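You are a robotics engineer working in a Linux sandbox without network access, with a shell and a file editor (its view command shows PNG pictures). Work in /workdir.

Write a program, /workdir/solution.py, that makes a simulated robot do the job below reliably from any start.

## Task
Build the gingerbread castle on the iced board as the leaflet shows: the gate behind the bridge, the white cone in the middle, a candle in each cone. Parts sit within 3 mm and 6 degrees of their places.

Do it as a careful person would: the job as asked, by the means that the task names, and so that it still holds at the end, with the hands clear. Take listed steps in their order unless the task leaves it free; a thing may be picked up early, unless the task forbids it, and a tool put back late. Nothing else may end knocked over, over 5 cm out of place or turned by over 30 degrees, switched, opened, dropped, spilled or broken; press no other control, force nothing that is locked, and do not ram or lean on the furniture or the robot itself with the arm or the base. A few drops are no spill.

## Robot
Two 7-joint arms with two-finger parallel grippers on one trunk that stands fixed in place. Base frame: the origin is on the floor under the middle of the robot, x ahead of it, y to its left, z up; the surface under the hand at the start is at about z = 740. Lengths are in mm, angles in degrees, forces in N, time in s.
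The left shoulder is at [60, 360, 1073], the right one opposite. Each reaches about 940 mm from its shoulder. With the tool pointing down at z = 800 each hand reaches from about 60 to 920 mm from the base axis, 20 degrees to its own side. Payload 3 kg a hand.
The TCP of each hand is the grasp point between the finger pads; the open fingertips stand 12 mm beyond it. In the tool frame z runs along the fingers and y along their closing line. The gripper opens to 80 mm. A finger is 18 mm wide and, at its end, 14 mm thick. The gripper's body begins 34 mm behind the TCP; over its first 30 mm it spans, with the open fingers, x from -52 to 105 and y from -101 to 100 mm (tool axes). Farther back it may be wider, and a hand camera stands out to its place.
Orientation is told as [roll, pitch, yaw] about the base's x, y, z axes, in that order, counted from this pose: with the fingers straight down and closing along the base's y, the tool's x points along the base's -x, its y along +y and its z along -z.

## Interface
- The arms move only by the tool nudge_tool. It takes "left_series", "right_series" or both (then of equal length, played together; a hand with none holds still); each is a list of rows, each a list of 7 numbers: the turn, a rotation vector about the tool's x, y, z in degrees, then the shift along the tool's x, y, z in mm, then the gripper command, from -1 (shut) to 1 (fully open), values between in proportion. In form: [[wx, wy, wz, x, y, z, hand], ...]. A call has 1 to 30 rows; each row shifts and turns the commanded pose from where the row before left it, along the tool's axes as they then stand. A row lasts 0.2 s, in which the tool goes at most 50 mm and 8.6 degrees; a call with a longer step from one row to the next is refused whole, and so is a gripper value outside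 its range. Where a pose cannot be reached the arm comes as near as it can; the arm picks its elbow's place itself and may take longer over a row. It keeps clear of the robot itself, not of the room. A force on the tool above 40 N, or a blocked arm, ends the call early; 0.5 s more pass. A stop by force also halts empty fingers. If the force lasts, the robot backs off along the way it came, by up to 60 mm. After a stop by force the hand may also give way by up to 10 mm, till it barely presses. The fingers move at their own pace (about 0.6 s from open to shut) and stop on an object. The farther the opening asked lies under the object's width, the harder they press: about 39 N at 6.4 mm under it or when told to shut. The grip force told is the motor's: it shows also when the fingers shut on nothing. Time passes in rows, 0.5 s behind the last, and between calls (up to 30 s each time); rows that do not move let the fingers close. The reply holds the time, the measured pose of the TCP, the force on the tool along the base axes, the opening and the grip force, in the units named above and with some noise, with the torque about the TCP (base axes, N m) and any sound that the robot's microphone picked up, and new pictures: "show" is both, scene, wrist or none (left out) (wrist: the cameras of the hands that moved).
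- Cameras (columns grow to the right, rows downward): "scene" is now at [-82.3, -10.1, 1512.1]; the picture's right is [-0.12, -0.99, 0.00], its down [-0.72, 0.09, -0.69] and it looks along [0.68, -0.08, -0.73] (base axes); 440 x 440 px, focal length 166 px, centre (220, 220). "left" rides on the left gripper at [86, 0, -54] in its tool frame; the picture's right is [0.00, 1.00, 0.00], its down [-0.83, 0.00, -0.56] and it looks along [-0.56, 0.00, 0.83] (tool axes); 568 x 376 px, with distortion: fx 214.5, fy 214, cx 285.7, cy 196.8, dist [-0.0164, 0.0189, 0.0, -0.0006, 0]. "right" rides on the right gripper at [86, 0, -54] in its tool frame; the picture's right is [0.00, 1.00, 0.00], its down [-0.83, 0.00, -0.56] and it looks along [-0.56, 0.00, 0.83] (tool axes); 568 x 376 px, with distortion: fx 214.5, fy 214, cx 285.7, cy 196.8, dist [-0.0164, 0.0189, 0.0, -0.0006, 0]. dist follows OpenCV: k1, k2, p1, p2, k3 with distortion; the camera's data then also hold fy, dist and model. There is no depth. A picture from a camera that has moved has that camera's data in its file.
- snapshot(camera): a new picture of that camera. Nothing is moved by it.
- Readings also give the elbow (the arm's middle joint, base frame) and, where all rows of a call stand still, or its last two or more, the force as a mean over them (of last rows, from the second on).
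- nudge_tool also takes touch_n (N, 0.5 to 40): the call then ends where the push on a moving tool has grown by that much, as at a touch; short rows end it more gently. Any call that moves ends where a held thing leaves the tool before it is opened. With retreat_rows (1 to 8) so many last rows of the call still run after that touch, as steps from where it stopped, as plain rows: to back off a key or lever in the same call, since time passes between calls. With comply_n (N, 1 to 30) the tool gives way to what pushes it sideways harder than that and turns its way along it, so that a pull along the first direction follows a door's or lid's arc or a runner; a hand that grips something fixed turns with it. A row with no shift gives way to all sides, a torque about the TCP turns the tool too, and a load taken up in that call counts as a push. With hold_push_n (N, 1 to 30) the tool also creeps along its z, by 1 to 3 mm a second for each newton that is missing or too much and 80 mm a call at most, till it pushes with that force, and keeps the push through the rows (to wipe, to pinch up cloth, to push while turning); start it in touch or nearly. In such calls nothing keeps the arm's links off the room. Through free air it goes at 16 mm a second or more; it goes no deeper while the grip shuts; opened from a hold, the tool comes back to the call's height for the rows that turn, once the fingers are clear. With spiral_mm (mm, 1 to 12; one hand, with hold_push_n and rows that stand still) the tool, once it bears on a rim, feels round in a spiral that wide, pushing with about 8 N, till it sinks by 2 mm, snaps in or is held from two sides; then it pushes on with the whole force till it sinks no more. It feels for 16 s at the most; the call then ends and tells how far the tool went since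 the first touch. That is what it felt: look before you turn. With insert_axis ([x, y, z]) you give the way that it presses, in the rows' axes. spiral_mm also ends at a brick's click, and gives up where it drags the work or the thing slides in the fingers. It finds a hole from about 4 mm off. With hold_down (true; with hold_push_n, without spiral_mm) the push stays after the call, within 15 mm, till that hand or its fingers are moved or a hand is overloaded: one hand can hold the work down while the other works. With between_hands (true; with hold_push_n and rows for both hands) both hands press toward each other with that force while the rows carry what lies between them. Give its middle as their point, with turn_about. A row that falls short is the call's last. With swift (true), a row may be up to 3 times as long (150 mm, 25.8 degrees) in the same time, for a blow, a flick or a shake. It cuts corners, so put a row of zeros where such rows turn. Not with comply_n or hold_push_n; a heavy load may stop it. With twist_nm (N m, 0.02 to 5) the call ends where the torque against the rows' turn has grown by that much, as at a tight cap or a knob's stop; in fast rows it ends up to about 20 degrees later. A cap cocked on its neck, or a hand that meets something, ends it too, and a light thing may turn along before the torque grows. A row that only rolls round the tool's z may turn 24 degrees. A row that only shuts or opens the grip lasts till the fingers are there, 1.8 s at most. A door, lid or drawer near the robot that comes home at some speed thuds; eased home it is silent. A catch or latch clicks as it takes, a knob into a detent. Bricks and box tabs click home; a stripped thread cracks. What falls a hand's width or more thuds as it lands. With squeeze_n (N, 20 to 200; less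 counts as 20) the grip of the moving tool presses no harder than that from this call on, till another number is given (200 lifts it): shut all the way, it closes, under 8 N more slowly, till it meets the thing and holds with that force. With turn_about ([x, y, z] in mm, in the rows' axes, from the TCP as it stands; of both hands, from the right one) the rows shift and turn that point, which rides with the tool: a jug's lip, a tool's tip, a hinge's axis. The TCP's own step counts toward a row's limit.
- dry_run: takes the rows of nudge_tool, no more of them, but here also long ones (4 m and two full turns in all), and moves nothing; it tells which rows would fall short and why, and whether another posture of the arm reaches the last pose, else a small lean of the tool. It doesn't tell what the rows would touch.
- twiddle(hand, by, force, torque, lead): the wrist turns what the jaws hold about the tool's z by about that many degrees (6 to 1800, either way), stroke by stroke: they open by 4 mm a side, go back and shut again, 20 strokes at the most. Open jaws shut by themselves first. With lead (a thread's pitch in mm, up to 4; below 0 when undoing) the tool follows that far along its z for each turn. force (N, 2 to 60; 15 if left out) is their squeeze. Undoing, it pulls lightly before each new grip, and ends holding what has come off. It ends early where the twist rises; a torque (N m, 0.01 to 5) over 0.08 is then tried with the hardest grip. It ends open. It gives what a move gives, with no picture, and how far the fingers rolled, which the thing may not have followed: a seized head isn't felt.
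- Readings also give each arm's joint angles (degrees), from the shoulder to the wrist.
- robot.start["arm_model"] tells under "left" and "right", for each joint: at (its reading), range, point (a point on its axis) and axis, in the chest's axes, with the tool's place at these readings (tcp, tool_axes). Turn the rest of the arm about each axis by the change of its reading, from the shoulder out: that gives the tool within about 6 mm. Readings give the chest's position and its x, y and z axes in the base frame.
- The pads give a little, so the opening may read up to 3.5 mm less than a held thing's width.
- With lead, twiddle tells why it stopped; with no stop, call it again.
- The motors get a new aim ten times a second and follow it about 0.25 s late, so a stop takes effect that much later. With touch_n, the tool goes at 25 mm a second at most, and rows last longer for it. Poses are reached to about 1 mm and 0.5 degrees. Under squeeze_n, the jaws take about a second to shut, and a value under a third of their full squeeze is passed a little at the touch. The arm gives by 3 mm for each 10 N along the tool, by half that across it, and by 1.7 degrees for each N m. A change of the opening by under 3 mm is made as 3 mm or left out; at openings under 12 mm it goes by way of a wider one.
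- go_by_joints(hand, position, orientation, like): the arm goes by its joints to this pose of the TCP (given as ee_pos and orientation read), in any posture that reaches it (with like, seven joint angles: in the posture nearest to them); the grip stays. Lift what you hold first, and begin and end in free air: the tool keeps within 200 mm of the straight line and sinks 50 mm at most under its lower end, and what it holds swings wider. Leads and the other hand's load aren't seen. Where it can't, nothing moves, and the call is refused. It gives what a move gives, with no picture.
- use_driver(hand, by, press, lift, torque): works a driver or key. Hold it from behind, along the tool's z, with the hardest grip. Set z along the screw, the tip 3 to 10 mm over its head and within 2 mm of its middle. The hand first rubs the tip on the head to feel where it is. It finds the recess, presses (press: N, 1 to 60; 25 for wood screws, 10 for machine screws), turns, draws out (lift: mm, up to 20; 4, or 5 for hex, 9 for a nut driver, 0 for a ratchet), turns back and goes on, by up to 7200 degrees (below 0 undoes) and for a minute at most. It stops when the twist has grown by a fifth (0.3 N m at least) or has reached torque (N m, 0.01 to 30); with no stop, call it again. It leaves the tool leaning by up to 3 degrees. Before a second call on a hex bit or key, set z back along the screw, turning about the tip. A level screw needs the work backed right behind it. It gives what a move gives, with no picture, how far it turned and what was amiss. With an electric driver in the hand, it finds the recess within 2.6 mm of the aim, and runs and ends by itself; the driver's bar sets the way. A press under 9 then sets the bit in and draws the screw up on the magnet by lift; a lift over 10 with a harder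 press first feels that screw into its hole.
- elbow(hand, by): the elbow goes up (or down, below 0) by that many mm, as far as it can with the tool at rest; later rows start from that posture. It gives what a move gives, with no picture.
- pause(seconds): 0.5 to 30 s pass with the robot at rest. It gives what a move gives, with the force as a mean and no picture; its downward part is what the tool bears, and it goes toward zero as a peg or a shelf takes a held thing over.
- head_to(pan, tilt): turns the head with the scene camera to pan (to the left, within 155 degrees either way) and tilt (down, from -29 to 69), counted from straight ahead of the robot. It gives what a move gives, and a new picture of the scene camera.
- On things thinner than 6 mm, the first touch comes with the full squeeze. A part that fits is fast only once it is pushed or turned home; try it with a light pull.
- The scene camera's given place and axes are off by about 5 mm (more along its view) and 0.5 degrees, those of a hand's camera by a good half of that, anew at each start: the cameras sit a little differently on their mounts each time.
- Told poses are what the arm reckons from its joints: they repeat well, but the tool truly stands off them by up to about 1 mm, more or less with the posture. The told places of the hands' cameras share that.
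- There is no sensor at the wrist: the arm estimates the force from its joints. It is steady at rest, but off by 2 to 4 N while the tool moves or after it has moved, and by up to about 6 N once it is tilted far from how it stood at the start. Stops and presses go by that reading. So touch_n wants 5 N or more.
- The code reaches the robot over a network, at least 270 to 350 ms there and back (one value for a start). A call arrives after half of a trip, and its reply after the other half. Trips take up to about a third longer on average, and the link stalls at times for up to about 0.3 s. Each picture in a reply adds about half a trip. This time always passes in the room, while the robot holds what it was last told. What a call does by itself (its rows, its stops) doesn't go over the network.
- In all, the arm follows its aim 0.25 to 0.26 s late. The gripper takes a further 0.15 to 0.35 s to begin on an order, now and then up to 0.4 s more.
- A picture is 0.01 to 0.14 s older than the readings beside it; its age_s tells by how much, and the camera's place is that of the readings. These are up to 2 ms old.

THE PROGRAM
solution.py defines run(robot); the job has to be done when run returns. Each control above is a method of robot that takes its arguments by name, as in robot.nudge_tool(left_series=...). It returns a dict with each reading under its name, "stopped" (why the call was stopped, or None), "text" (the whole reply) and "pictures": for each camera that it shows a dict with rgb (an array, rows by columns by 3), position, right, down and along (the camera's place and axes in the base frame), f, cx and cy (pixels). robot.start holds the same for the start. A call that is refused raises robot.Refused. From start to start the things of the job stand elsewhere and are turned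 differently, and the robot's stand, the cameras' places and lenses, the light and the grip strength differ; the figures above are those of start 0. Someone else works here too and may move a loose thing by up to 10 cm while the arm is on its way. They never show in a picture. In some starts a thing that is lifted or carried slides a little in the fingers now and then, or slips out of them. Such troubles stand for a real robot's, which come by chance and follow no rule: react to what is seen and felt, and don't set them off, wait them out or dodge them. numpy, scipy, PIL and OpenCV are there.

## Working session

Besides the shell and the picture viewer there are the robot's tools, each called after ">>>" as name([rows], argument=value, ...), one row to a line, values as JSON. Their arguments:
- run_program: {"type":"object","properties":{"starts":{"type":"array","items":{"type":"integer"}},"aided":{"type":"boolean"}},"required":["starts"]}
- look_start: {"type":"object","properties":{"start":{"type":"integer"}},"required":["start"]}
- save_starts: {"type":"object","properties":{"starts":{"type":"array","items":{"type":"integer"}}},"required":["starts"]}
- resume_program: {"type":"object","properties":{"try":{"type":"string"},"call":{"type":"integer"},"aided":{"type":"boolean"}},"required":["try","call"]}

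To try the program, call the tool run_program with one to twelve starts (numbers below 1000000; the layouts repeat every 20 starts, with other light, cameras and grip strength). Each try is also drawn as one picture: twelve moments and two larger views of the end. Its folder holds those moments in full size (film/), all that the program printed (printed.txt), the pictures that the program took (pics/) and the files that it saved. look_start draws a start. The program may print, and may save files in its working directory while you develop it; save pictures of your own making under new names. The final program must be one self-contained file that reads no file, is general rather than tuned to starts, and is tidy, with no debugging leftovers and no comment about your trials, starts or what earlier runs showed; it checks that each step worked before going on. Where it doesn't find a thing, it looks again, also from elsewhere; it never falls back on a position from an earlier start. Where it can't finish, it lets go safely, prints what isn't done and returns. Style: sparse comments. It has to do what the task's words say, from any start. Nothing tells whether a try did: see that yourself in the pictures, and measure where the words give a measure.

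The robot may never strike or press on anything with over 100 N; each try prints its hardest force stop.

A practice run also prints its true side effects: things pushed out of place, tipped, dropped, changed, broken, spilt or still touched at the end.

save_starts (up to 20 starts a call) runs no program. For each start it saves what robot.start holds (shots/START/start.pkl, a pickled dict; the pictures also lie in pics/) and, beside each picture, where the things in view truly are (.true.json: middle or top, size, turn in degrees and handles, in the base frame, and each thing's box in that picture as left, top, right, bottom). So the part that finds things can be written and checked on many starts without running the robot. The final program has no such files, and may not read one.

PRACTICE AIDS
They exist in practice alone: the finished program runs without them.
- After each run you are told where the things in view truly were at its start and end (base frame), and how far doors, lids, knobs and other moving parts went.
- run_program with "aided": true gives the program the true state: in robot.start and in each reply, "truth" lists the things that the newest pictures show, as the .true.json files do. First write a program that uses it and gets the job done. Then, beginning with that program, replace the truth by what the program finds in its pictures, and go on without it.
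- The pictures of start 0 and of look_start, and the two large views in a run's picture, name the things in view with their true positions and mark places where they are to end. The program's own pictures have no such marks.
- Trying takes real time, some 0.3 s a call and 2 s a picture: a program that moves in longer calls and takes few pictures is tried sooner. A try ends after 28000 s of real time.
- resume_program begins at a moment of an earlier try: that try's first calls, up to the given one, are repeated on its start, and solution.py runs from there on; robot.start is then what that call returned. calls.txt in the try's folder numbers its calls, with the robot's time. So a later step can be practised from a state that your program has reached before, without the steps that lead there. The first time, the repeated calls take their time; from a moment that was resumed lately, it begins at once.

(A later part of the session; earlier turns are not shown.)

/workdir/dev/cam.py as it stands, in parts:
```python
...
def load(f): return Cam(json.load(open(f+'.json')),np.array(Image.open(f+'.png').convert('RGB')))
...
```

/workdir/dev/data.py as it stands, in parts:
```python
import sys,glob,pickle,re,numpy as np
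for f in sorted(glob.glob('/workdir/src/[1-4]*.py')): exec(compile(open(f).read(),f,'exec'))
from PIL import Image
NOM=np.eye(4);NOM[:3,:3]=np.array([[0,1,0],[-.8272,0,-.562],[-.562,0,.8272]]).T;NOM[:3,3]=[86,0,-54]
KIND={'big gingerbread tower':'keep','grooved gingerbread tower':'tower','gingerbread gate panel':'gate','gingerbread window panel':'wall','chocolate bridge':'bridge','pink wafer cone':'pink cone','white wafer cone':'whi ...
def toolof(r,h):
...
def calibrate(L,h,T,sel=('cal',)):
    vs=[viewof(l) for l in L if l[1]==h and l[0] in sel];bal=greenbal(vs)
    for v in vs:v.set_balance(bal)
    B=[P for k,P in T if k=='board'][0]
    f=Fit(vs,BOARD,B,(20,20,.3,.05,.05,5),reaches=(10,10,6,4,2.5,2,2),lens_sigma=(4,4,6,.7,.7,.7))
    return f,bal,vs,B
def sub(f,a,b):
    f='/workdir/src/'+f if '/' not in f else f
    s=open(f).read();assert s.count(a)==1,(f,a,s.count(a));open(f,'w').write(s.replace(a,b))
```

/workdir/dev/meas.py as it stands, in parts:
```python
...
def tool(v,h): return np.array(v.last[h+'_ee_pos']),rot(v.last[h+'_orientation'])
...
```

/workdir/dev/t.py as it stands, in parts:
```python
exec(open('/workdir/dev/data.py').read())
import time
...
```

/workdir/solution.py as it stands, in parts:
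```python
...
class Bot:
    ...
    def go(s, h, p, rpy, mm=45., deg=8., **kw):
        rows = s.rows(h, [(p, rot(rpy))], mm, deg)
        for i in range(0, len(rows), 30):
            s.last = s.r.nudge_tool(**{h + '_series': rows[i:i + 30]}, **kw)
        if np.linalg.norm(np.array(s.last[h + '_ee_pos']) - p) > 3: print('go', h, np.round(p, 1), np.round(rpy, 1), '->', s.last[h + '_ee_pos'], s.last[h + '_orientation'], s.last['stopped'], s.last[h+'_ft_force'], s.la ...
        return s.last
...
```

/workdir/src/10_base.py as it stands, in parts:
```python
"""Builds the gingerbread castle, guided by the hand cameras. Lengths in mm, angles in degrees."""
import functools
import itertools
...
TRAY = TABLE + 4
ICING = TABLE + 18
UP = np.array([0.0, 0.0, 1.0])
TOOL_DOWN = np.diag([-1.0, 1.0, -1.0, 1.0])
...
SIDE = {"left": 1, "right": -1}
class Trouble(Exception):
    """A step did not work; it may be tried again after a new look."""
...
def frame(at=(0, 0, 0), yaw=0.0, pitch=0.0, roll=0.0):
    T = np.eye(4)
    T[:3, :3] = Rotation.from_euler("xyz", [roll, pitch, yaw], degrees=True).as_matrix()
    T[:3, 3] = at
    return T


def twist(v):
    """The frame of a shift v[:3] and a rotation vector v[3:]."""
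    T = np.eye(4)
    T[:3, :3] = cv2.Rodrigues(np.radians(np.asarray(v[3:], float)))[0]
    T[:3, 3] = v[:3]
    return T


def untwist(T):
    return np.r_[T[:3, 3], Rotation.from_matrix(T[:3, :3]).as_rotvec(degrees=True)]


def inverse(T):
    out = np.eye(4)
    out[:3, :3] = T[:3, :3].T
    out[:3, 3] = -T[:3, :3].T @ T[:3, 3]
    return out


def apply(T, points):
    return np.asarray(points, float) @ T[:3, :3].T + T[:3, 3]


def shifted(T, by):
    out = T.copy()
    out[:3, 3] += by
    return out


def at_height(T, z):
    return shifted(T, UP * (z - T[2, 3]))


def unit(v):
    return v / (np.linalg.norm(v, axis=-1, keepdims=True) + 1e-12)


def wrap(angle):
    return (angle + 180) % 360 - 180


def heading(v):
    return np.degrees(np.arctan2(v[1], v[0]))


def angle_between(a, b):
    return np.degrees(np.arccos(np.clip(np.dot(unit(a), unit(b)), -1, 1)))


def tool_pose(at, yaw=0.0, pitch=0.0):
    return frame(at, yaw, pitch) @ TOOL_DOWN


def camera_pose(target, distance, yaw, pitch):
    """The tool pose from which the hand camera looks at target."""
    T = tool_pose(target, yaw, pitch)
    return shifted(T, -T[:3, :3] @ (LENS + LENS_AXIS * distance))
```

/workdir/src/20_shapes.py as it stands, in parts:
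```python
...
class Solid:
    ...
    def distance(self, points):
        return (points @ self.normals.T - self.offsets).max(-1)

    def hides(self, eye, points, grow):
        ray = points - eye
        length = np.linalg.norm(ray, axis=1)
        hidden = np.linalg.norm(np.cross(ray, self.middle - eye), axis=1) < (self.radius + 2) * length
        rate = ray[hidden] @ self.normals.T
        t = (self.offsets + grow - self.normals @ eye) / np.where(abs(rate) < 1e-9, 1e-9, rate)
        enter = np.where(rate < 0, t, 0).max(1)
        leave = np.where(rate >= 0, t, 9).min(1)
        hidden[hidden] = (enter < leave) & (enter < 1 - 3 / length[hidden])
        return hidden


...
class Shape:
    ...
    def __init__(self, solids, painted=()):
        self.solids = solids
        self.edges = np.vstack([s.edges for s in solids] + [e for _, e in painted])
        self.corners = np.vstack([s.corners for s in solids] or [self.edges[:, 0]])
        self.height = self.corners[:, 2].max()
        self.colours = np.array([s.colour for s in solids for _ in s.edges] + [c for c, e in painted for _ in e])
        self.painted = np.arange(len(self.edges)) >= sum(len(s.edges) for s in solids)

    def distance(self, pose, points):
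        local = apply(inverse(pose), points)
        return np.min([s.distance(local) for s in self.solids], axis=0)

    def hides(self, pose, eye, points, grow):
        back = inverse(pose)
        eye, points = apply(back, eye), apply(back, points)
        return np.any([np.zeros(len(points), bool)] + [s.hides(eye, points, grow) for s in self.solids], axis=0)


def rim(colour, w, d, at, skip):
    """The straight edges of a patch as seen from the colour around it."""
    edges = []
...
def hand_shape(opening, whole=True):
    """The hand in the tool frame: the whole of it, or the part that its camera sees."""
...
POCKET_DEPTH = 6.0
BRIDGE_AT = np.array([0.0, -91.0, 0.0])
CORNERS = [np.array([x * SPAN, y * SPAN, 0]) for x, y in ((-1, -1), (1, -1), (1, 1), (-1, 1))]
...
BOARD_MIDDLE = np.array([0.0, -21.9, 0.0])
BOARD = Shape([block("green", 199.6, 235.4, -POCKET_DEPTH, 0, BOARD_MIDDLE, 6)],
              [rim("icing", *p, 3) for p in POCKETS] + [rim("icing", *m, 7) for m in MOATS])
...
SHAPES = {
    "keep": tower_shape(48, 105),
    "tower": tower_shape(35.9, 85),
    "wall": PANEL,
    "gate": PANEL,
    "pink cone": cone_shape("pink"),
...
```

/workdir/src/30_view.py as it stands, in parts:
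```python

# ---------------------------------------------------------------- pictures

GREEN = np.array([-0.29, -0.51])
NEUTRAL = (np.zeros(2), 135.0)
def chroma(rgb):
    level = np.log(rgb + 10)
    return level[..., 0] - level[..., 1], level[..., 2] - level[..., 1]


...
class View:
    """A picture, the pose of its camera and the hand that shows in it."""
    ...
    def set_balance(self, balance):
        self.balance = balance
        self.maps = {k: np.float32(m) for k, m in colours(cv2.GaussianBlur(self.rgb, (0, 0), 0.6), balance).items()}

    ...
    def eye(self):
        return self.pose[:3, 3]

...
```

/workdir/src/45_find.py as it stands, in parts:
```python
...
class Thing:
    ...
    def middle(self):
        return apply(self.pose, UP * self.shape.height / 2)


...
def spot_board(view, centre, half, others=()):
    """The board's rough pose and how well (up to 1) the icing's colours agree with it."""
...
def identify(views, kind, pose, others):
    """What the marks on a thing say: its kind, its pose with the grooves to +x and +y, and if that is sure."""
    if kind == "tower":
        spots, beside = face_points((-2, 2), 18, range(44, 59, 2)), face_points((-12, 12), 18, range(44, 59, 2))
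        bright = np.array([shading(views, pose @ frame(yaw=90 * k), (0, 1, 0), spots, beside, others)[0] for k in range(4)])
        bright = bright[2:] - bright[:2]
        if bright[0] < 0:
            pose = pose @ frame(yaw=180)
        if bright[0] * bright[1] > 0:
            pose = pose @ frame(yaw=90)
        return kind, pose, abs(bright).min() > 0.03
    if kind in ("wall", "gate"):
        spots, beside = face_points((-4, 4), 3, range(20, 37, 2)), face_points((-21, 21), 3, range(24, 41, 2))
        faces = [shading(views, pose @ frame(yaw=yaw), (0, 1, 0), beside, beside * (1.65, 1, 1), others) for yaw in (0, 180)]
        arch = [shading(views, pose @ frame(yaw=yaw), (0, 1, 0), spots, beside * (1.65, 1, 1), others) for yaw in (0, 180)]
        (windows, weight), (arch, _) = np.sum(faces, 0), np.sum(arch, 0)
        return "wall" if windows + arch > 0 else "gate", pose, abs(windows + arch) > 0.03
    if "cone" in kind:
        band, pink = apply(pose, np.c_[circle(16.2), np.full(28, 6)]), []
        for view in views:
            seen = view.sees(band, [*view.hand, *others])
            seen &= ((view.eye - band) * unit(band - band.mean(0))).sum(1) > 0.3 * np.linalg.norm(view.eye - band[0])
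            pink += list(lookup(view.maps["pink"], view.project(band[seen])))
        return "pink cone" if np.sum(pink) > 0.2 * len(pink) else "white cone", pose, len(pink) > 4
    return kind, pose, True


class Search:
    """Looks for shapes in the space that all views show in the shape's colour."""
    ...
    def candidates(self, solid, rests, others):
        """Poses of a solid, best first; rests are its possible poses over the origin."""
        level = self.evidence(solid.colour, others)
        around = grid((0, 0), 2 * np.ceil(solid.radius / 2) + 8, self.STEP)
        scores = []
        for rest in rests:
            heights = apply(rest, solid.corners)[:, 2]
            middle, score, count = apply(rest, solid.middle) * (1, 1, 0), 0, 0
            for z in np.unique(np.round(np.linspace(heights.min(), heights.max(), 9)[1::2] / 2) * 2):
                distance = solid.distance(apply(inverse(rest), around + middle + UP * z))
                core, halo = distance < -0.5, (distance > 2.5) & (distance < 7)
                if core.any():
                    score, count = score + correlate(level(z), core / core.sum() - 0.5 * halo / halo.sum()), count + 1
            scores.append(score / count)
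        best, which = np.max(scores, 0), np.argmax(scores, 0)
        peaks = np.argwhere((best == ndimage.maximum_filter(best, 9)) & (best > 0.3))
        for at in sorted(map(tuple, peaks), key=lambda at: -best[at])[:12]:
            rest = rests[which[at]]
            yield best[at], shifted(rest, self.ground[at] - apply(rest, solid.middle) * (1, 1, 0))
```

View /workdir/dev/a.png

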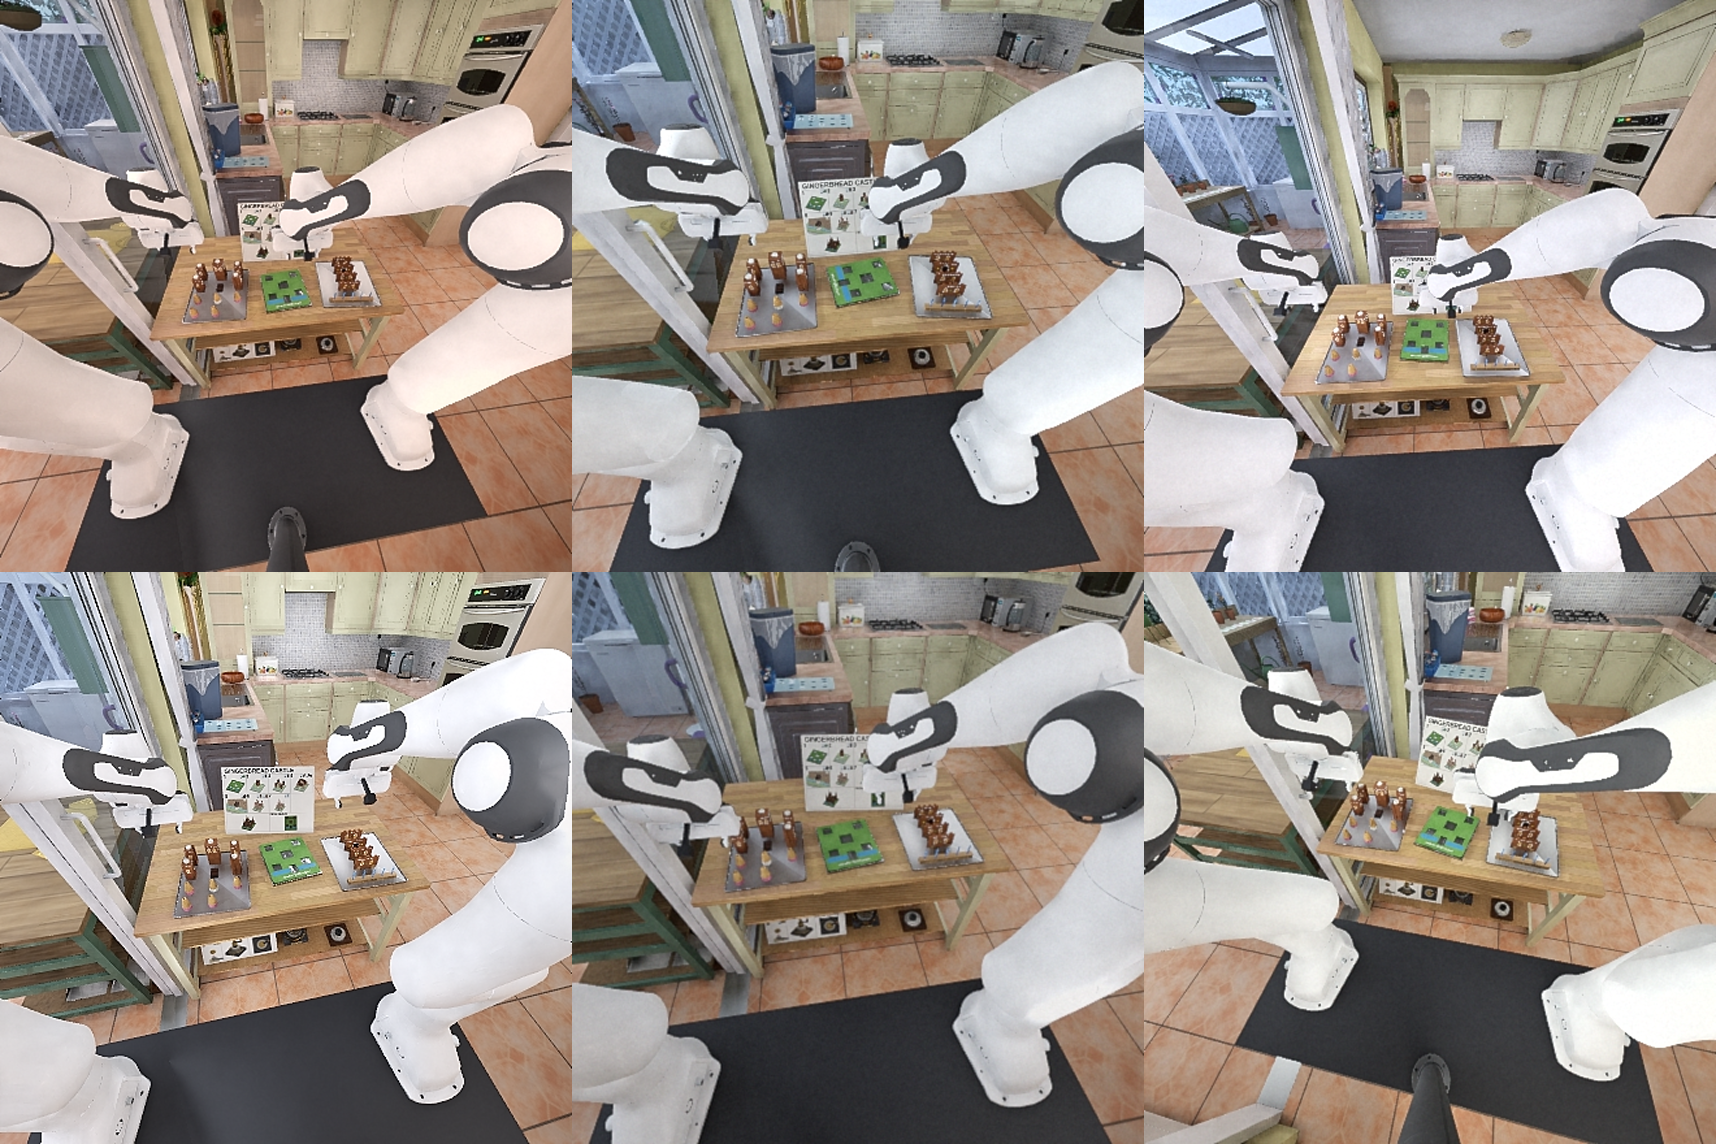

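```bash
cd /workdir; python3 - <<'E'
exec(open('/workdir/dev/data.py').read())
sub('10_base.py','''def tool_pose(''','''def tilt(T):
    return angle_between(T[:3, 2], UP)


def upright(T, z):
    return frame((*T[:2, 3], z), heading(T[:3, 0]))


def tool_pose(''')
sub('20_shapes.py','''        self.height = self.corners[:, 2].max()
''','''        self.height = self.corners[:, 2].max()
        self.middle = (self.corners.min(0) + self.corners.max(0)) / 2
        self.radius = np.linalg.norm(self.corners - self.middle, axis=1).max()
''')
sub('20_shapes.py','''        eye, points = apply(back, eye), apply(back, points)
        return np.any([np.zeros(len(points), bool)] + [s.hides(eye, points, grow) for s in self.solids], axis=0)''','''        eye, points = apply(back, eye), apply(back, points)
        hidden = np.zeros(len(points), bool)
        if (unit(points - eye) @ (self.middle - eye) > 0).any():
            for solid in self.solids:
                hidden |= solid.hides(eye, points, grow)
        return hidden''')
sub('20_shapes.py','''        hidden = np.linalg.norm(np.cross(ray, self.middle - eye), axis=1) < (self.radius + 2) * length
''','''        to = self.middle - eye
        hidden = to @ to - (ray @ to / length) ** 2 < (self.radius + 2) ** 2
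        if not hidden.any():
            return hidden
''')
sub('45_find.py','''        return apply(self.pose, UP * self.shape.height / 2)''','''        return apply(self.pose, self.shape.middle)''')
E
cat > src/50_arm.py <<'E'


# ---------------------------------------------------------------- arms

class Arm:
    SQUEEZE = 20

    def __init__(self, robot, name):
        self.robot, self.name, self.side = robot, name, SIDE[name]
        self.shoulder = np.array([60.0, 360.0 * self.side, 1073.0])
        self.home = tool_pose((340, 370 * self.side, 1050))
        self.note(robot.start)
        self.asked = self.opening
        self.mount = inverse(self.tool) @ told_pose(robot.start["pictures"][name])
        self.balance = NEUTRAL
        self.load, self.hold = None, None

    def note(self, reply):
        roll, pitch, yaw = reply[self.name + "_orientation"]
        self.tool = frame(reply[self.name + "_ee_pos"], yaw, pitch, roll) @ TOOL_DOWN
        self.opening = reply[self.name + "_opening"]

    def bearing(self, point):
        return heading(point - self.shoulder)

    def angles(self, pose):
        """Roll, pitch and yaw of a tool pose, and the yaw's offset from the middle of the wrist's range."""
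        roll, pitch, yaw = Rotation.from_matrix((pose @ TOOL_DOWN)[:3, :3]).as_euler("xyz", degrees=True)
        middle = self.bearing(pose[:3, 3]) - 45 * self.side
        return roll, pitch, middle + wrap(yaw - middle), wrap(yaw - middle)

    def stretch(self, pose):
        axis = pose[:3, 2]
        flange = pose[:3, 3] - 207 * axis - self.shoulder
        return np.linalg.norm(flange - 88 * unit(flange - axis * (flange @ axis)))

    def effort(self, pose, rise=0.0):
        """How awkward a tool pose is, also when raised; infinite if out of reach."""
        stretch = max(self.stretch(pose), self.stretch(shifted(pose, UP * rise)))
        lean = 180 - tilt(pose)
        if stretch > 703 or self.stretch(pose) < 240 or lean > 58:
            return np.inf
        turn = abs(self.angles(pose)[3])
        return np.inf if turn > 152 else 1.5 * (lean / 10) ** 2 + max(0, stretch - 680) / 5 + (turn / 100) ** 4

    def rows(self, path, pace, turn=8.0):
        """Rows that lead through the poses of path; they ease in and out at each of them."""
        rows, last = [], self.tool
        for goal in path:
            a, b = (np.r_[p[:3, 3], self.angles(p)[:3]] for p in (last, goal))
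            n = int(np.ceil(max(np.linalg.norm((b - a)[:3]) / pace, np.abs(b - a)[3:].sum() / turn, 1e-3)))
            steps = np.r_[0.4, np.ones(n), 0.4] if 10 < pace < 100 else np.ones(n)
            for part in np.cumsum(steps) / steps.sum():
                x = a + part * (b - a)
                pose = frame(x[:3], x[5], x[4], x[3]) @ TOOL_DOWN
                step = untwist(inverse(last) @ pose)
                rows.append([*map(float, step[3:]), *map(float, step[:3]), self.grip])
                last = pose
        return rows

    @property
    def grip(self):
        return float(np.clip(self.asked / 40 - 1, -1, 1))

    def send(self, rows, **options):
        reply = self.robot.nudge_tool(**{self.name + "_series": rows}, squeeze_n=self.SQUEEZE, **options)
        self.note(reply)
        return reply

    def can_follow(self, path):
        rows = self.rows(path, 400, 100)
        return "every row is in reach" in self.robot.dry_run(**{self.name + "_series": rows})["text"]

    def move(self, *path, pace=45):
        rows = self.rows(path, pace)
        for i in range(0, len(rows), 30):
            stopped = self.send(rows[i:i + 30])["stopped"]
            if stopped:
                raise Trouble(f"the {self.name} arm was stopped: {stopped}")
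        miss = untwist(inverse(self.tool) @ path[-1])
        if np.linalg.norm(miss[:3]) > 8 or np.linalg.norm(miss[3:]) > 3:
            raise Trouble(f"the {self.name} arm fell short")

    def feel(self, *path, pace=2, force=6):
        """Moves slowly and tells whether a touch ended the move."""
        rows = self.rows(path, pace, 2)
        return any(self.send(rows[i:i + 30], touch_n=force)["stopped"] for i in range(0, len(rows), 30))

    def set_opening(self, opening):
        self.asked = opening
        self.send([[0, 0, 0, 0, 0, 0, self.grip]])

    def look(self):
        picture = self.send([[0, 0, 0, 0, 0, 0, self.grip]], show="wrist")["pictures"][self.name]
        if self.load:
            self.load.pose = self.tool @ self.hold
        return View(picture, self.tool @ self.mount, self.balance, self.tool, self.opening)
E
cat >> src/30_view.py <<'E'


def told_pose(picture):
    pose = np.eye(4)
    pose[:3, :3] = Rotation.from_matrix(np.c_[picture["right"], picture["down"], picture["along"]]).as_matrix()
    pose[:3, 3] = picture["position"]
    return pose
E
cat > src/60_plan.py <<'E'


# ---------------------------------------------------------------- planning

@dataclasses.dataclass
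class Handling:
    """How a kind of part is gripped and set in."""
    count: int
    width: float
    height: float
    symmetry: int
    entry: float
    before: float
    after: float
    yaws: tuple = (0,)
    offsets: tuple = (0,)
    slack: float = 0

    @functools.cached_property
    def grasps(self):
        return [tool_pose((0, 0, self.height), yaw) @ frame((offset, 0, 0), pitch=pitch)
                for pitch in (0, 10, -10, 20, -20, 30, -30, 42, -42, 52, -52)
                for yaw in self.yaws for offset in self.offsets]

    @functools.cached_property
    def turns(self):
        return [frame(yaw=360 * k / self.symmetry) for k in range(self.symmetry)]


PARTS = {
    "keep": Handling(1, 48, 88, 4, 6, 70, 62),
    "tower": Handling(4, 36, 68, 1, 6, 58, 50, yaws=(0, 90, 180, 270)),
    "wall": Handling(3, 6, 58, 2, 87, 28, 15, slack=22),
    "gate": Handling(1, 6, 58, 2, 87, 28, 15, slack=22),
    "bridge": Handling(1, 30, 16, 2, 6, 48, 37, yaws=(90,), offsets=(0, 6, -6, 10, -10), slack=4),
    "pink cone": Handling(4, 32, 18, 24, 8, 52, 46),
    "white cone": Handling(1, 32, 18, 24, 8, 52, 46),
    "candle": Handling(5, 6, 37, 24, 14, 24, 20),
}


class Place:
    """Where a part belongs in the castle's frame, and the places that carry it."""

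    def __init__(self, step, kind, at, yaw=0, on=()):
        self.step, self.kind, self.pose, self.on = step, kind, frame(at, yaw), on
        self.thing = None


def leaflet():
    floor = -UP * POCKET_DEPTH
    keep = Place(1, "keep", floor)
    towers = [Place(2, "tower", at + floor, 90 * k) for k, at in enumerate(CORNERS)]
    panels = [Place(3, "wall" if k else "gate", (CORNERS[k] + CORNERS[k - 3]) / 2, 90 * k, (towers[k], towers[k - 3]))
              for k in range(4)]
    cones = [Place(5, "pink cone", t.pose[:3, 3] + UP * 85, on=(t,)) for t in towers]
    cones.append(Place(6, "white cone", floor + UP * 105, on=(keep,)))
    candles = [Place(c.step + 2, "candle", c.pose[:3, 3] + UP * 36, on=(c,)) for c in cones]
    return [keep, *towers, *panels, Place(4, "bridge", BRIDGE_AT + floor), *cones, *candles]


def gap_between(shape, pose, others, limit=12.0):
    """The least distance, up to limit, from a shape to others; below zero where they overlap."""
    points, gap = apply(pose, shape.edges[:, 0]), limit
    for other, place in others:
        near = np.linalg.norm(points - apply(place, other.middle), axis=1) < other.radius + 25
        if near.any():
            gap = min(gap, other.distance(place, points[near]).min(),
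                      shape.distance(pose, apply(place, other.edges[:, 0])).min())
        if gap < -30:
            break
    return gap


def hand_gap(tool, opening, others):
    """As gap_between, also to the trays; away from the fingers their rims count."""
    hand = hand_shape(round(opening))
    corners = apply(tool, hand.corners)
    floor = TRAY + 14 * (hand.corners[:, 2] < -30)
    return min((corners[:, 2] - floor).min() + 1.5, gap_between(hand, tool, others))


@dataclasses.dataclass
class Stance:
    """A part's pose, the tool's pose on it, and how far over that the hand has to let go."""
    cost: float
    pose: np.ndarray = None
    tool: np.ndarray = None
    short: float = 0.0


def room_for(tool, opening, others, slack):
    """The least rise, up to slack, that keeps the hand clear, and the gap then."""
    rise, gap = 0.0, hand_gap(tool, opening, others)
    while gap < 2.5 and rise + 2.5 - gap <= slack:
        rise = min(slack, rise + max(2.6 - gap, 1))
        gap = hand_gap(shifted(tool, UP * rise), opening, others)
    return rise, gap


def stance(arm, part, pose, grasp, opening, others, slack=0, below=np.inf):
    """The best of a part's equal poses for one grasp."""
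    best = Stance(below)
    poses = [pose @ turn for turn in part.turns]
    efforts = [arm.effort(p @ grasp, 130) for p in poses]
    for k in np.argsort(efforts):
        if efforts[k] >= best.cost:
            break
        rise, gap = room_for(poses[k] @ grasp, opening, others, slack)
        cost = efforts[k] + 0.2 * rise + 0.7 * max(0, 8 - gap)
        if gap >= 2.5 and cost < best.cost:
            best = Stance(cost, poses[k], poses[k] @ grasp, rise)
    return best if best.pose is not None else Stance(np.inf)


@dataclasses.dataclass
class Transfer:
    cost: float
    arm: Arm = None
    thing: Thing = None
    grasp: int = 0
    pick: Stance = None
    put: Stance = None


def plan_transfer(arms, thing, targets, others, burden, below=np.inf):
    """The best way for one arm to take a thing to one of the target poses."""
    part, best = PARTS[thing.kind], Transfer(below)
    for (k, grasp), arm in itertools.product(enumerate(part.grasps), arms):
        extra = burden(arm, thing, k) + abs(grasp[:2, 3]).sum() / 10
        least = [min(arm.effort(p @ turn @ grasp, 130) for p in poses for turn in part.turns)
                 for poses in ([thing.pose], targets)]
        if extra + sum(least) >= best.cost:
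            continue
        pick = stance(arm, part, thing.pose, grasp, part.before, others, 0, best.cost - extra - least[1])
        for target in targets if pick.pose is not None else ():
            put = stance(arm, part, target, grasp, part.after, others, part.slack, best.cost - extra - pick.cost)
            if put.pose is not None:
                best = Transfer(extra + pick.cost + put.cost, arm, thing, k, pick, put)
    return best if best.arm else Transfer(np.inf)
E
sed -i 's/^import functools/import collections\nimport dataclasses\nimport functools/' src/10_base.py
cat > src/70_build.py <<'E'


# ---------------------------------------------------------------- the job

HELD = (4, 0.4, 4, 0.4, 5, 0.5)
SURVEY = ((0, -5, 310), (-60, 20, 290), (60, 10, 290), (-45, -5, 260), (100, 0, 260), (0, 28, 260))


class Builder:
    def __init__(self, robot):
        self.robot = robot
        self.arms = [Arm(robot, name) for name in ("right", "left")]
        self.places = leaflet()
        self.board, self.things, self.spots = None, [], []
        self.failures = collections.Counter()

    # ------------------------------------------------------------ what is where

    def bodies(self, but=None):
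        return [t.body for t in self.things if t is not but]

    def obstacles(self, but=None):
        return self.bodies(but) + [(BOARD, self.board)]

    def set_board(self, pose):
        for thing in self.things:
            if thing.place:
                thing.pose = pose @ inverse(self.board) @ thing.pose
        self.board = pose

    def forget(self, thing):
        self.things.remove(thing)
        if thing.place:
            thing.place.thing = None

    def lacking(self):
        known = collections.Counter(t.kind for t in self.things)
        return collections.Counter({kind: part.count for kind, part in PARTS.items()}) - known

    # ------------------------------------------------------------ getting about

    def route(self, arm, start, goal):
        """Poses from start to goal that keep the hand and its load above all things on the way."""
        points = hand_shape(80).corners
        if arm.load:
            points = np.vstack([points, apply(arm.hold, arm.load.shape.corners)])
        a, b = start[:2, 3], goal[:2, 3]
        top = ICING + 70
        for shape, pose in self.bodies(arm.load):
            corners = apply(pose, shape.corners)
            at = corners[:, :2].mean(0)
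            nearest = a + (b - a) * np.clip((at - a) @ (b - a) / ((b - a) @ (b - a) + 1e-6), 0, 1)
            if np.linalg.norm(at - nearest) < 170:
                top = max(top, corners[:, 2].max())
        z = top + 25 - min((points @ p[2, :3]).min() for p in (start, goal))
        path = [at_height(start, z)] if start[2, 3] < z - 3 else []
        return path + ([at_height(goal, z)] if goal[2, 3] < z - 3 else []) + [goal]

    def travel(self, arm, goal, short=False):
        """Goes to goal, or with short only to over it, once the other arm is out of the way."""
        self.make_way(arm)
        path = self.route(arm, arm.tool, goal)
        arm.move(*(path[:-1] if short and len(path) > 1 and path[-2][2, 3] > goal[2, 3] + 25 else path))

    def park(self, arm):
        if np.linalg.norm((arm.tool - arm.home)[:3, 3]) > 10:
            arm.move(*self.route(arm, arm.tool, arm.home))

    def make_way(self, arm):
        for other in self.arms:
            if other is not arm:
                self.park(other)

    def look_at(self, arm, target, turn, pitch, distance):
        """A view of target from about that side, steepness and distance, as the reach allows."""
        for k in range(8):
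            yaw = arm.bearing(target) + turn * arm.side * (1 - 0.1 * k)
            pose = camera_pose(target, distance + 8 * k, yaw, pitch - 6 * k)
            pose = at_height(pose, max(p[2, 3] for p in self.route(arm, pose, pose)))
            if arm.effort(pose) < np.inf:
                arm.asked = 80
                self.travel(arm, pose)
                return arm.look()
        raise Trouble("a place to look at is out of reach")

    def nearest_arm(self, point):
        return min(self.arms, key=lambda arm: np.linalg.norm(point[:2] - arm.shoulder[:2]))

    # ------------------------------------------------------------ looking

    def find_board(self):
        picture = self.robot.start["pictures"]["scene"]
        for pan, down in ((0, 50), (-25, 45), (25, 45), (0, 65), (0, 35)):
            pose, score = spot_board(View(picture, told_pose(picture)), (600, 0), 440)
            if score > 0.4:
                self.board = pose
                return
            for arm in self.arms:
                self.park(arm)
            picture = self.robot.head_to(pan=pan, tilt=down)["pictures"]["scene"]
        raise Trouble("the board was not found")

    def calibrate(self, arm):
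        """Finds how the camera sits on the hand, and its colour cast, from the board and the finger pads."""
        for turns in ((60, 0, -60), (-45, 10, 45), (30, -10, -70)):
            middle = apply(self.board, BOARD_MIDDLE)
            views = [self.look_at(arm, middle, turn, -5 if abs(turn) > 20 else -15, 240) for turn in turns]
            icing = np.vstack([v.rgb[v.maps["icing"] > 0.8] for v in views])
            if len(icing) < 5000:
                continue
            balance = np.median(chroma(icing), axis=1) - GREEN, np.median(icing.mean(1))
            for view in views:
                view.set_balance(balance)
            guess, _ = spot_board(views[1], middle, 160)
            fit = Fit(views, BOARD, guess, (20, 20, 0.3, 0.05, 0.05, 5), self.bodies(),
                      (10, 10, 6, 4, 2.5, 2, 2), lens_sigma=(4, 4, 6, 0.7, 0.7, 0.7))
            self.set_board(upright(fit.pose, ICING))
            if fit.share > 0.55:
                arm.mount, arm.balance = arm.mount @ fit.lens, balance
                return
        raise Trouble(f"the {arm.name} camera could not be set by the board")

    def refit(self, views, thing, sigma=(20, 20, 0.5, 0.02, 0.02, 20), reaches=(4, 2.5, 2)):
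        if PARTS[thing.kind].symmetry > 4:
            sigma = (*sigma[:5], 0.01)
        return Fit(views, thing.shape, thing.pose, sigma, self.bodies(thing), reaches)

    def search(self, views, centre):
        """Adds the lacking things that show in the views."""
        space, found = Search(views, centre, 220), []
        for kinds in (["keep"], ["tower"], ["wall", "gate"], ["white cone", "pink cone"], ["bridge"], ["candle"]):
            shape, symmetry = SHAPES[kinds[0]], PARTS[kinds[0]].symmetry
            yaws = [0] if symmetry > 4 else range(0, 180 if symmetry == 2 else 90, 6)
            if not any(self.lacking()[kind] for kind in kinds):
                continue
            for pose in space.candidates(shape.solids[0], [frame(UP * TRAY, yaw) for yaw in yaws], self.bodies()):
                if gap_between(shape, pose, self.bodies()) < -2:
                    continue
                thing = Thing(identify(views, kinds[0], pose, self.bodies())[0], pose)
                fit = self.refit(views, thing)
                if fit.share > 0.3 and fit.support > 25 and sum(self.lacking()[kind] for kind in kinds):
                    thing.pose = upright(fit.pose, TRAY)
                    self.things.append(thing)
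                    found.append(thing)
        unsure = []
        for thing in found:
            thing.pose = upright(self.refit(views, thing).pose, TRAY)
            thing.kind, thing.pose, sure = identify(views, thing.kind, thing.pose, self.bodies(thing))
            if not sure:
                unsure.append(thing)
        counts = collections.Counter(t.kind for t in self.things)
        return found, unsure + [t for t in found if counts[t.kind] > PARTS[t.kind].count]

    def survey(self, centre):
        """Looks round centre from three sides, and from more while things there are unclear."""
        arm, views, found = self.nearest_arm(centre), [], []
        for side in SURVEY:
            views.append(self.look_at(arm, np.r_[centre[:2], ICING], *side))
            if len(views) >= 3:
                for thing in found:
                    self.forget(thing)
                found, unsure = self.search(views, centre)
                if not unsure:
                    break
        return found

    def get_to_know(self):
        self.find_board()
        for arm in self.arms:
            self.calibrate(arm)
            found = self.survey(apply(self.board, BOARD_MIDDLE) + (0, 315 * arm.side, 0))
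            if sum(t.kind == "tower" or "cone" in t.kind for t in found) > 5:
                (x, y), size, yaw = cv2.minAreaRect(np.float32([t.pose[:2, 3] for t in found]))
                steps = np.linspace(-0.5, 0.5, 7)
                self.spots = apply(frame((x, y, TRAY), yaw), [(i * size[0], j * size[1], 0) for i in steps for j in steps])

    def follow_board(self, view):
        guess = upright(self.board, ICING)
        fit = Fit([view], BOARD, guess, (3, 3, 1, 0.12, 0.12, 1), self.bodies(), (6, 3, 2, 2))
        if fit.share < 0.4:
            raise Trouble("the board is not where it was")
        self.set_board(fit.pose)

    def follow_load(self, arm, view):
        thing = arm.load
        fit = Fit([view], thing.shape, thing.pose, HELD, self.bodies(thing), (10, 5, 3, 2), about=arm.tool)
        if fit.share < 0.2:
            raise Trouble(f"the {thing.kind} is not seen in the hand")
        thing.pose, arm.hold = fit.pose, inverse(arm.tool) @ fit.pose

    # ------------------------------------------------------------ choosing

    def burden(self, arm, thing, grasp):
        parked = np.linalg.norm((arm.tool - arm.home)[:3, 3]) < 10
        return 6 * self.failures[arm.name, thing.kind, grasp] + 0.5 * parked

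    def plan_direct(self, place):
        best = Transfer(np.inf)
        for thing in self.things:
            if thing.kind == place.kind and not thing.place:
                plan = plan_transfer(self.arms, thing, [self.board @ place.pose], self.obstacles(thing), self.burden, best.cost)
                best = plan if plan.arm else best
        return best

    def plan_relay(self, place):
        """A transfer to a free spot of the tray from where the part can be taken to its place."""
        best, target = Transfer(np.inf), self.board @ place.pose
        symmetry = PARTS[place.kind].symmetry
        yaws = [0] if symmetry > 4 else range(0, 360 // symmetry, 45)
        for thing in (t for t in self.things if t.kind == place.kind and not t.place):
            others = self.obstacles(thing)
            spots = sorted(self.spots, key=lambda spot: np.linalg.norm(spot - target[:3, 3]))
            spots = [s for s in spots if gap_between(thing.shape, frame(s), self.bodies(thing), 25) >= 25][:12]
            for spot, yaw in itertools.product(spots[::2] + spots[1::2], yaws):
                between = frame(spot, yaw)
                second = plan_transfer(self.arms, Thing(thing.kind, between), [target], others, self.burden, best.cost)
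                if second.arm:
                    first = plan_transfer(self.arms, thing, [between], others, self.burden, best.cost - second.cost)
                    if first.arm:
                        first.cost += second.cost
                        best = first
                if best.cost < 6:
                    return best
        return best

    def plan(self, place):
        """A transfer that the arm can follow, and whether it ends at the place."""
        for _ in range(12):
            plan, direct = self.plan_direct(place), True
            if plan.cost > 30 and PARTS[place.kind].width > 20:
                relay = self.plan_relay(place)
                if relay.cost + 15 < plan.cost:
                    plan, direct = relay, False
            if not plan.arm:
                break
            self.make_way(plan.arm)
            ends = [[shifted(s.tool, UP * 130), s.tool, shifted(s.tool, UP * 130)] for s in (plan.pick, plan.put)]
            if plan.arm.can_follow(ends[0] + ends[1]):
                return plan, direct
            self.failures[plan.arm.name, place.kind, plan.grasp] += 3
        raise Trouble(f"there is no way to bring a {place.kind} to its place")

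    # ------------------------------------------------------------ handling

    def over(self, thing, tool):
        """The tool pose raised till the fingertips are clear over the thing."""
        return shifted(tool, UP * (apply(thing.pose, thing.shape.corners)[:, 2].max() + 32 - tool[2, 3]))

    def confirm(self, thing, view):
        fit = self.refit([view], thing, (3, 3, 0.6, 0.02, 0.02, 1.5), (8, 4, 2.5, 2))
        if fit.share < 0.25:
            self.forget(thing)
            raise Trouble(f"the {thing.kind} is not where it was")
        thing.pose = fit.pose

    def pick(self, plan):
        arm, thing, part = plan.arm, plan.thing, PARTS[plan.thing.kind]
        thing.pose, grasp = plan.pick.pose, part.grasps[plan.grasp]
        arm.asked = part.before
        self.travel(arm, self.over(thing, thing.pose @ grasp))
        self.confirm(thing, arm.look())
        goal = thing.pose @ grasp
        if arm.feel(shifted(self.over(thing, goal), -UP * 10), goal, pace=5, force=8):
            raise Trouble(f"the hand met something on its way to the {thing.kind}")
        self.confirm(thing, arm.look())
        off = untwist(inverse(arm.tool) @ thing.pose @ grasp)
        if np.linalg.norm(off[:3]) > 4:
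            raise Trouble(f"the {thing.kind} is not between the fingers")
        arm.set_opening(0)
        if abs(arm.opening - part.width + 1) > 3:
            raise Trouble(f"the {thing.kind} was not gripped")
        arm.load, arm.hold = thing, twist(off * (1, 0, 1, 0, 1, 0)) @ inverse(grasp)
        arm.move(shifted(arm.tool, UP * 20), pace=8)

    def target(self, place):
        return self.board @ place.pose

    def put(self, plan, place):
        arm, thing, part = plan.arm, plan.thing, PARTS[plan.thing.kind]
        target = plan.put.pose
        turn = inverse(self.board @ place.pose) @ target if place else None
        entry = part.entry if place else 0

        def tool_at(height):
            return shifted(target, UP * height) @ inverse(arm.hold)

        self.travel(arm, tool_at(entry + 14), short=True)
        for _ in range(5):
            view = arm.look()
            self.follow_load(arm, view)
            if place:
                self.follow_board(view)
                target = self.target(place) @ turn
            off = untwist(inverse(target) @ thing.pose)
            if off[2] < entry + 20 and np.linalg.norm(off[:2]) < 2 and np.linalg.norm(off[3:]) < 1.5:
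                break
            arm.move(*([at_height(tool_at(0), arm.tool[2, 3])] if np.linalg.norm(off[:2]) > 4 else []), tool_at(entry + 12), pace=25)
        else:
            raise Trouble(f"the {thing.kind} does not come to rest over its place")
        short, gap = room_for(tool_at(0), part.after, self.obstacles(thing), part.slack)
        arm.move(tool_at(entry + 4), pace=5)
        arm.feel(tool_at(entry + 2), tool_at(short if short else -1.5))
        left = (arm.tool @ arm.hold - target)[2, 3] - short
        if left > 2.5:
            raise Trouble(f"the {thing.kind} does not go in")
        arm.set_opening(part.after)
        arm.load, thing.pose, thing.place = None, target, place
        if place:
            place.thing = thing
        arm.move(shifted(arm.tool, UP * 12), self.over(thing, arm.tool), pace=15)
        self.check(thing, arm.look())

    def check(self, thing, view):
        if thing.place:
            self.follow_board(view)
        fit = self.refit([view], thing, (1.5, 1.5, 3, 1, 1, 2), (6, 3, 2))

    def next_place(self):
        empty = [p for p in self.places if not p.thing]
        return min(empty, key=lambda p: (p.step, -(self.board @ p.pose)[0, 3]), default=None)

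    def build(self):
        self.get_to_know()
        while place := self.next_place():
            plan, direct = self.plan(place)
            self.pick(plan)
            self.put(plan, place if direct else None)
        for arm in self.arms:
            self.park(arm)


def run(robot):
    try:
        Builder(robot).build()
    except Trouble as trouble:
        print("Not done:", trouble)
E
sed -i 's/yield best\[at\], shifted/yield shifted/' src/45_find.py
cat > dev/hook.py <<'E'


# ================================================================ development logging
import pickle, time, os, traceback
np.set_printoptions(precision=1, suppress=True, linewidth=200)
_LOG = open('log.txt', 'w'); _N = [0, 0]; _B = []; _LAST = {}
def say(*a): print(*a, file=_LOG, flush=True)
def _truth(kind, at):
    names = {'keep': 'big ginger', 'tower': 'grooved', 'gate': 'gate', 'wall': 'window panel', 'bridge': 'bridge', 'pink cone': 'pink', 'white cone': 'white', 'candle': 'candle', 'board': 'board'}
    ts = [t for t in _LAST.get('truth') or [] if names[kind] in t['name']]
    if not ts: return ''
    t = min(ts, key=lambda t: np.linalg.norm(np.array(t['centre']) - at))
    return 'T(d%s yaw%g tilt%g)' % (np.array(t['centre']) - at, t['yaw'], t['tilt'])
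_send = Arm.send
def send(self, rows, **o):
    r = _send(self, rows, **o); _N[0] += 1
    if r.get('truth') and o.get('show'): _LAST['truth'] = r['truth']
    _LAST['r'] = r
    extra = [l for l in r['text'].split('\n') if any(w in l.lower() for w in ('sound', 'hear', 'short', 'reach', 'thud'))]
    if r['stopped'] or extra: say('    stop', self.name, r['stopped'], extra, r[self.name + '_ft_force'], 't=%.0f' % r['clock'])
    return r
Arm.send = send
_look = Arm.look
def look(self):
    v = _look(self); _N[1] += 1; b = _B[0]; r = _LAST['r']
    os.makedirs('v', exist_ok=True)
    pickle.dump(dict(pic=r['pictures'][self.name], arm=self.name, tool=self.tool, mount=self.mount, bal=self.balance, opening=self.opening, board=b.board, truth=r.get('truth'),
                     things=[(t.kind, t.pose, b.places.index(t.place) if t.place else None, t is self.load) for t in b.things], clock=r['clock']), open('v/%03d.pkl' % _N[1], 'wb'))
    say('  look', _N[1], self.name, self.tool[:3, 3], np.array(self.angles(self.tool)[:3]), 'open %.1f t=%.0f' % (self.opening, r['clock']))
    return v
Arm.look = look
_fit = Fit.__init__; _QUIET = [0]
def fit(self, views, shape, guess, *a, **k):
    _fit(self, views, shape, guess, *a, **k)
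    if not _QUIET[0]:
        kind = 'board' if shape is BOARD else [n for n, s in SHAPES.items() if s is shape][0]
        at = apply(self.pose, shape.middle + ((0, 0, -6) if kind == 'board' else 0))
        say('      fit', kind, self.shift, 'q%.2f n%d' % (self.share, self.support), 'sd', self.doubt, _truth(kind, at), *(['lens', untwist(self.lens)] if k.get('lens_sigma') else []))
Fit.__init__ = fit
_search = Builder.search
def search(self, *a, **k):
    _QUIET[0] += 1; t = time.process_time()
    try: r = _search(self, *a, **k)
    finally: _QUIET[0] -= 1
    say('  search %.1fs' % (time.process_time() - t), [(t.kind, *map(int, t.pose[:3, 3]), int(heading(t.pose[:, 0])), int(tilt(t.pose))) for t in r[0]], 'unsure', [t.kind for t in r[1]])
    return r
Builder.search = search
_plan = Builder.plan
def plan(self, place):
    t = time.process_time(); p, d = _plan(self, place)
    say('PLAN', self.places.index(place), place.kind, p.arm.name, 'direct' if d else 'RELAY', 'cost %.1f' % p.cost, 'grasp', p.grasp, np.array(p.arm.angles(p.pick.tool)[1:3]), np.array(p.arm.angles(p.put.tool)[1:3]), 'short %.1f' % p.put.short, '%.1fs' % (time.process_time() - t))
    return p, d
Builder.plan = plan
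_feel = Arm.feel
def feel(self, *path, **k):
    r = _feel(self, *path, **k); say('    feel', r, 'err', (self.tool - path[-1])[:3, 3], untwist(inverse(path[-1]) @ self.tool)[3:], 'F', _LAST['r'][self.name + '_ft_force']); return r
Arm.feel = feel
_tr = Trouble.__init__
def tr(self, *a): say('TROUBLE', *a); _tr(self, *a)
Trouble.__init__ = tr
_init = Builder.__init__
def init(self, robot): _init(self, robot); _B.append(self)
Builder.__init__ = init
_run = run
def run(robot):
    try: _run(robot)
    except Exception: say(traceback.format_exc()); print(traceback.format_exc()[-600:])
    print('calls', _N, 'clock', _LAST['r']['clock'], 'cpu %.0f' % time.process_time())
E
cat > mk.sh <<'E'
#!/bin/bash
# mk.sh [final]
cd /workdir; cat src/[0-9]*.py > solution.py
[ "$1" = final ] || cat dev/hook.py >> solution.py
python3 -m py_compile solution.py && wc -l solution.py; rm -rf __pycache__
E
chmod +x mk.sh; ./mk.sh; sed -i 's/\[1-4\]\*\.py/[0-9]*.py/' dev/data.py
```

```text
1273 solution.py
```

>>> run_program(starts=[0], aided=true)

```text
start 0: the program ran to its end; ended at 235 s after 107 calls; force stops 0; side effects: gb tower1 is still touched; picture: runs/007_start0/film.png
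truly, at the start (base frame, mm): iced cake board middle [608.0, -86.0, 749.0], turned -85.0 degrees; big gingerbread tower middle [736.0, 219.0, 800.0], turned -93.0 degrees; grooved gingerbread tower middle [740.0, 309.0, 790.0], turned -93.0 degrees; grooved gingerbread tower middle [732.0, 129.0, 790.0], turned -93.0 degrees; grooved gingerbread tower middle [660.0, 312.0, 790.0], turned -3.0 degrees; grooved gingerbread tower middle [652.0, 133.0, 790.0], turned 87.0 degrees; gingerbread gate panel middle [685.0, -400.0, 777.0], turned -95.0 degrees; gingerbread window panel middle [743.0, -406.0, 777.0], turned -95.0 degrees; gingerbread window panel middle [628.0, -395.0, 777.0], turned -95.0 degrees; gingerbread window panel middle [570.0, -390.0, 777.0], turned -95.0 degrees; pink wafer cone middle [583.0, 316.0, 769.0], turned -93.0 degrees; birthday candle middle [512.0, -304.0, 772.0], turned -95.0 degrees; pink wafer cone middle [575.0, 136.0, 769.0], turned -93.0 degrees; birthday candle middle [508.0, -344.0, 772.0], turned -95.0 degrees; pink wafer cone middle [510.0, 319.0, 769.0], turned -93.0 degrees; birthday candle middle [504.0, -384.0, 772.0], turned -95.0 degrees
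truly, at the end (base frame, mm): iced cake board middle [608.0, -86.0, 749.0], turned -85.0 degrees; big gingerbread tower middle [630.0, -84.0, 808.0], turned -85.0 degrees; grooved gingerbread tower middle [687.0, -16.0, 798.0], turned -175.0 degrees; grooved gingerbread tower middle [562.0, -25.0, 804.0], turned -86.0 degrees; grooved gingerbread tower middle [574.0, -150.0, 798.0], turned 5.0 degrees; grooved gingerbread tower middle [698.0, -140.0, 798.0], turned 94.0 degrees; gingerbread gate panel middle [685.0, -400.0, 777.0], turned -95.0 degrees; gingerbread window panel middle [743.0, -406.0, 777.0], turned -95.0 degrees; gingerbread window panel middle [628.0, -395.0, 777.0], turned -95.0 degrees; gingerbread window panel middle [570.0, -390.0, 777.0], turned -95.0 degrees; pink wafer cone middle [583.0, 316.0, 769.0], turned -93.0 degrees; birthday candle middle [512.0, -304.0, 772.0], turned -95.0 degrees; pink wafer cone middle [575.0, 136.0, 769.0], turned -93.0 degrees; birthday candle middle [508.0, -344.0, 772.0], turned -95.0 degrees; pink wafer cone middle [510.0, 319.0, 769.0], turned -93.0 degrees; birthday candle middle [504.0, -384.0, 772.0], turned -95.0 degrees
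Not done: the tower does not go in
calls [102, 37] clock 235.2 cpu 13
```

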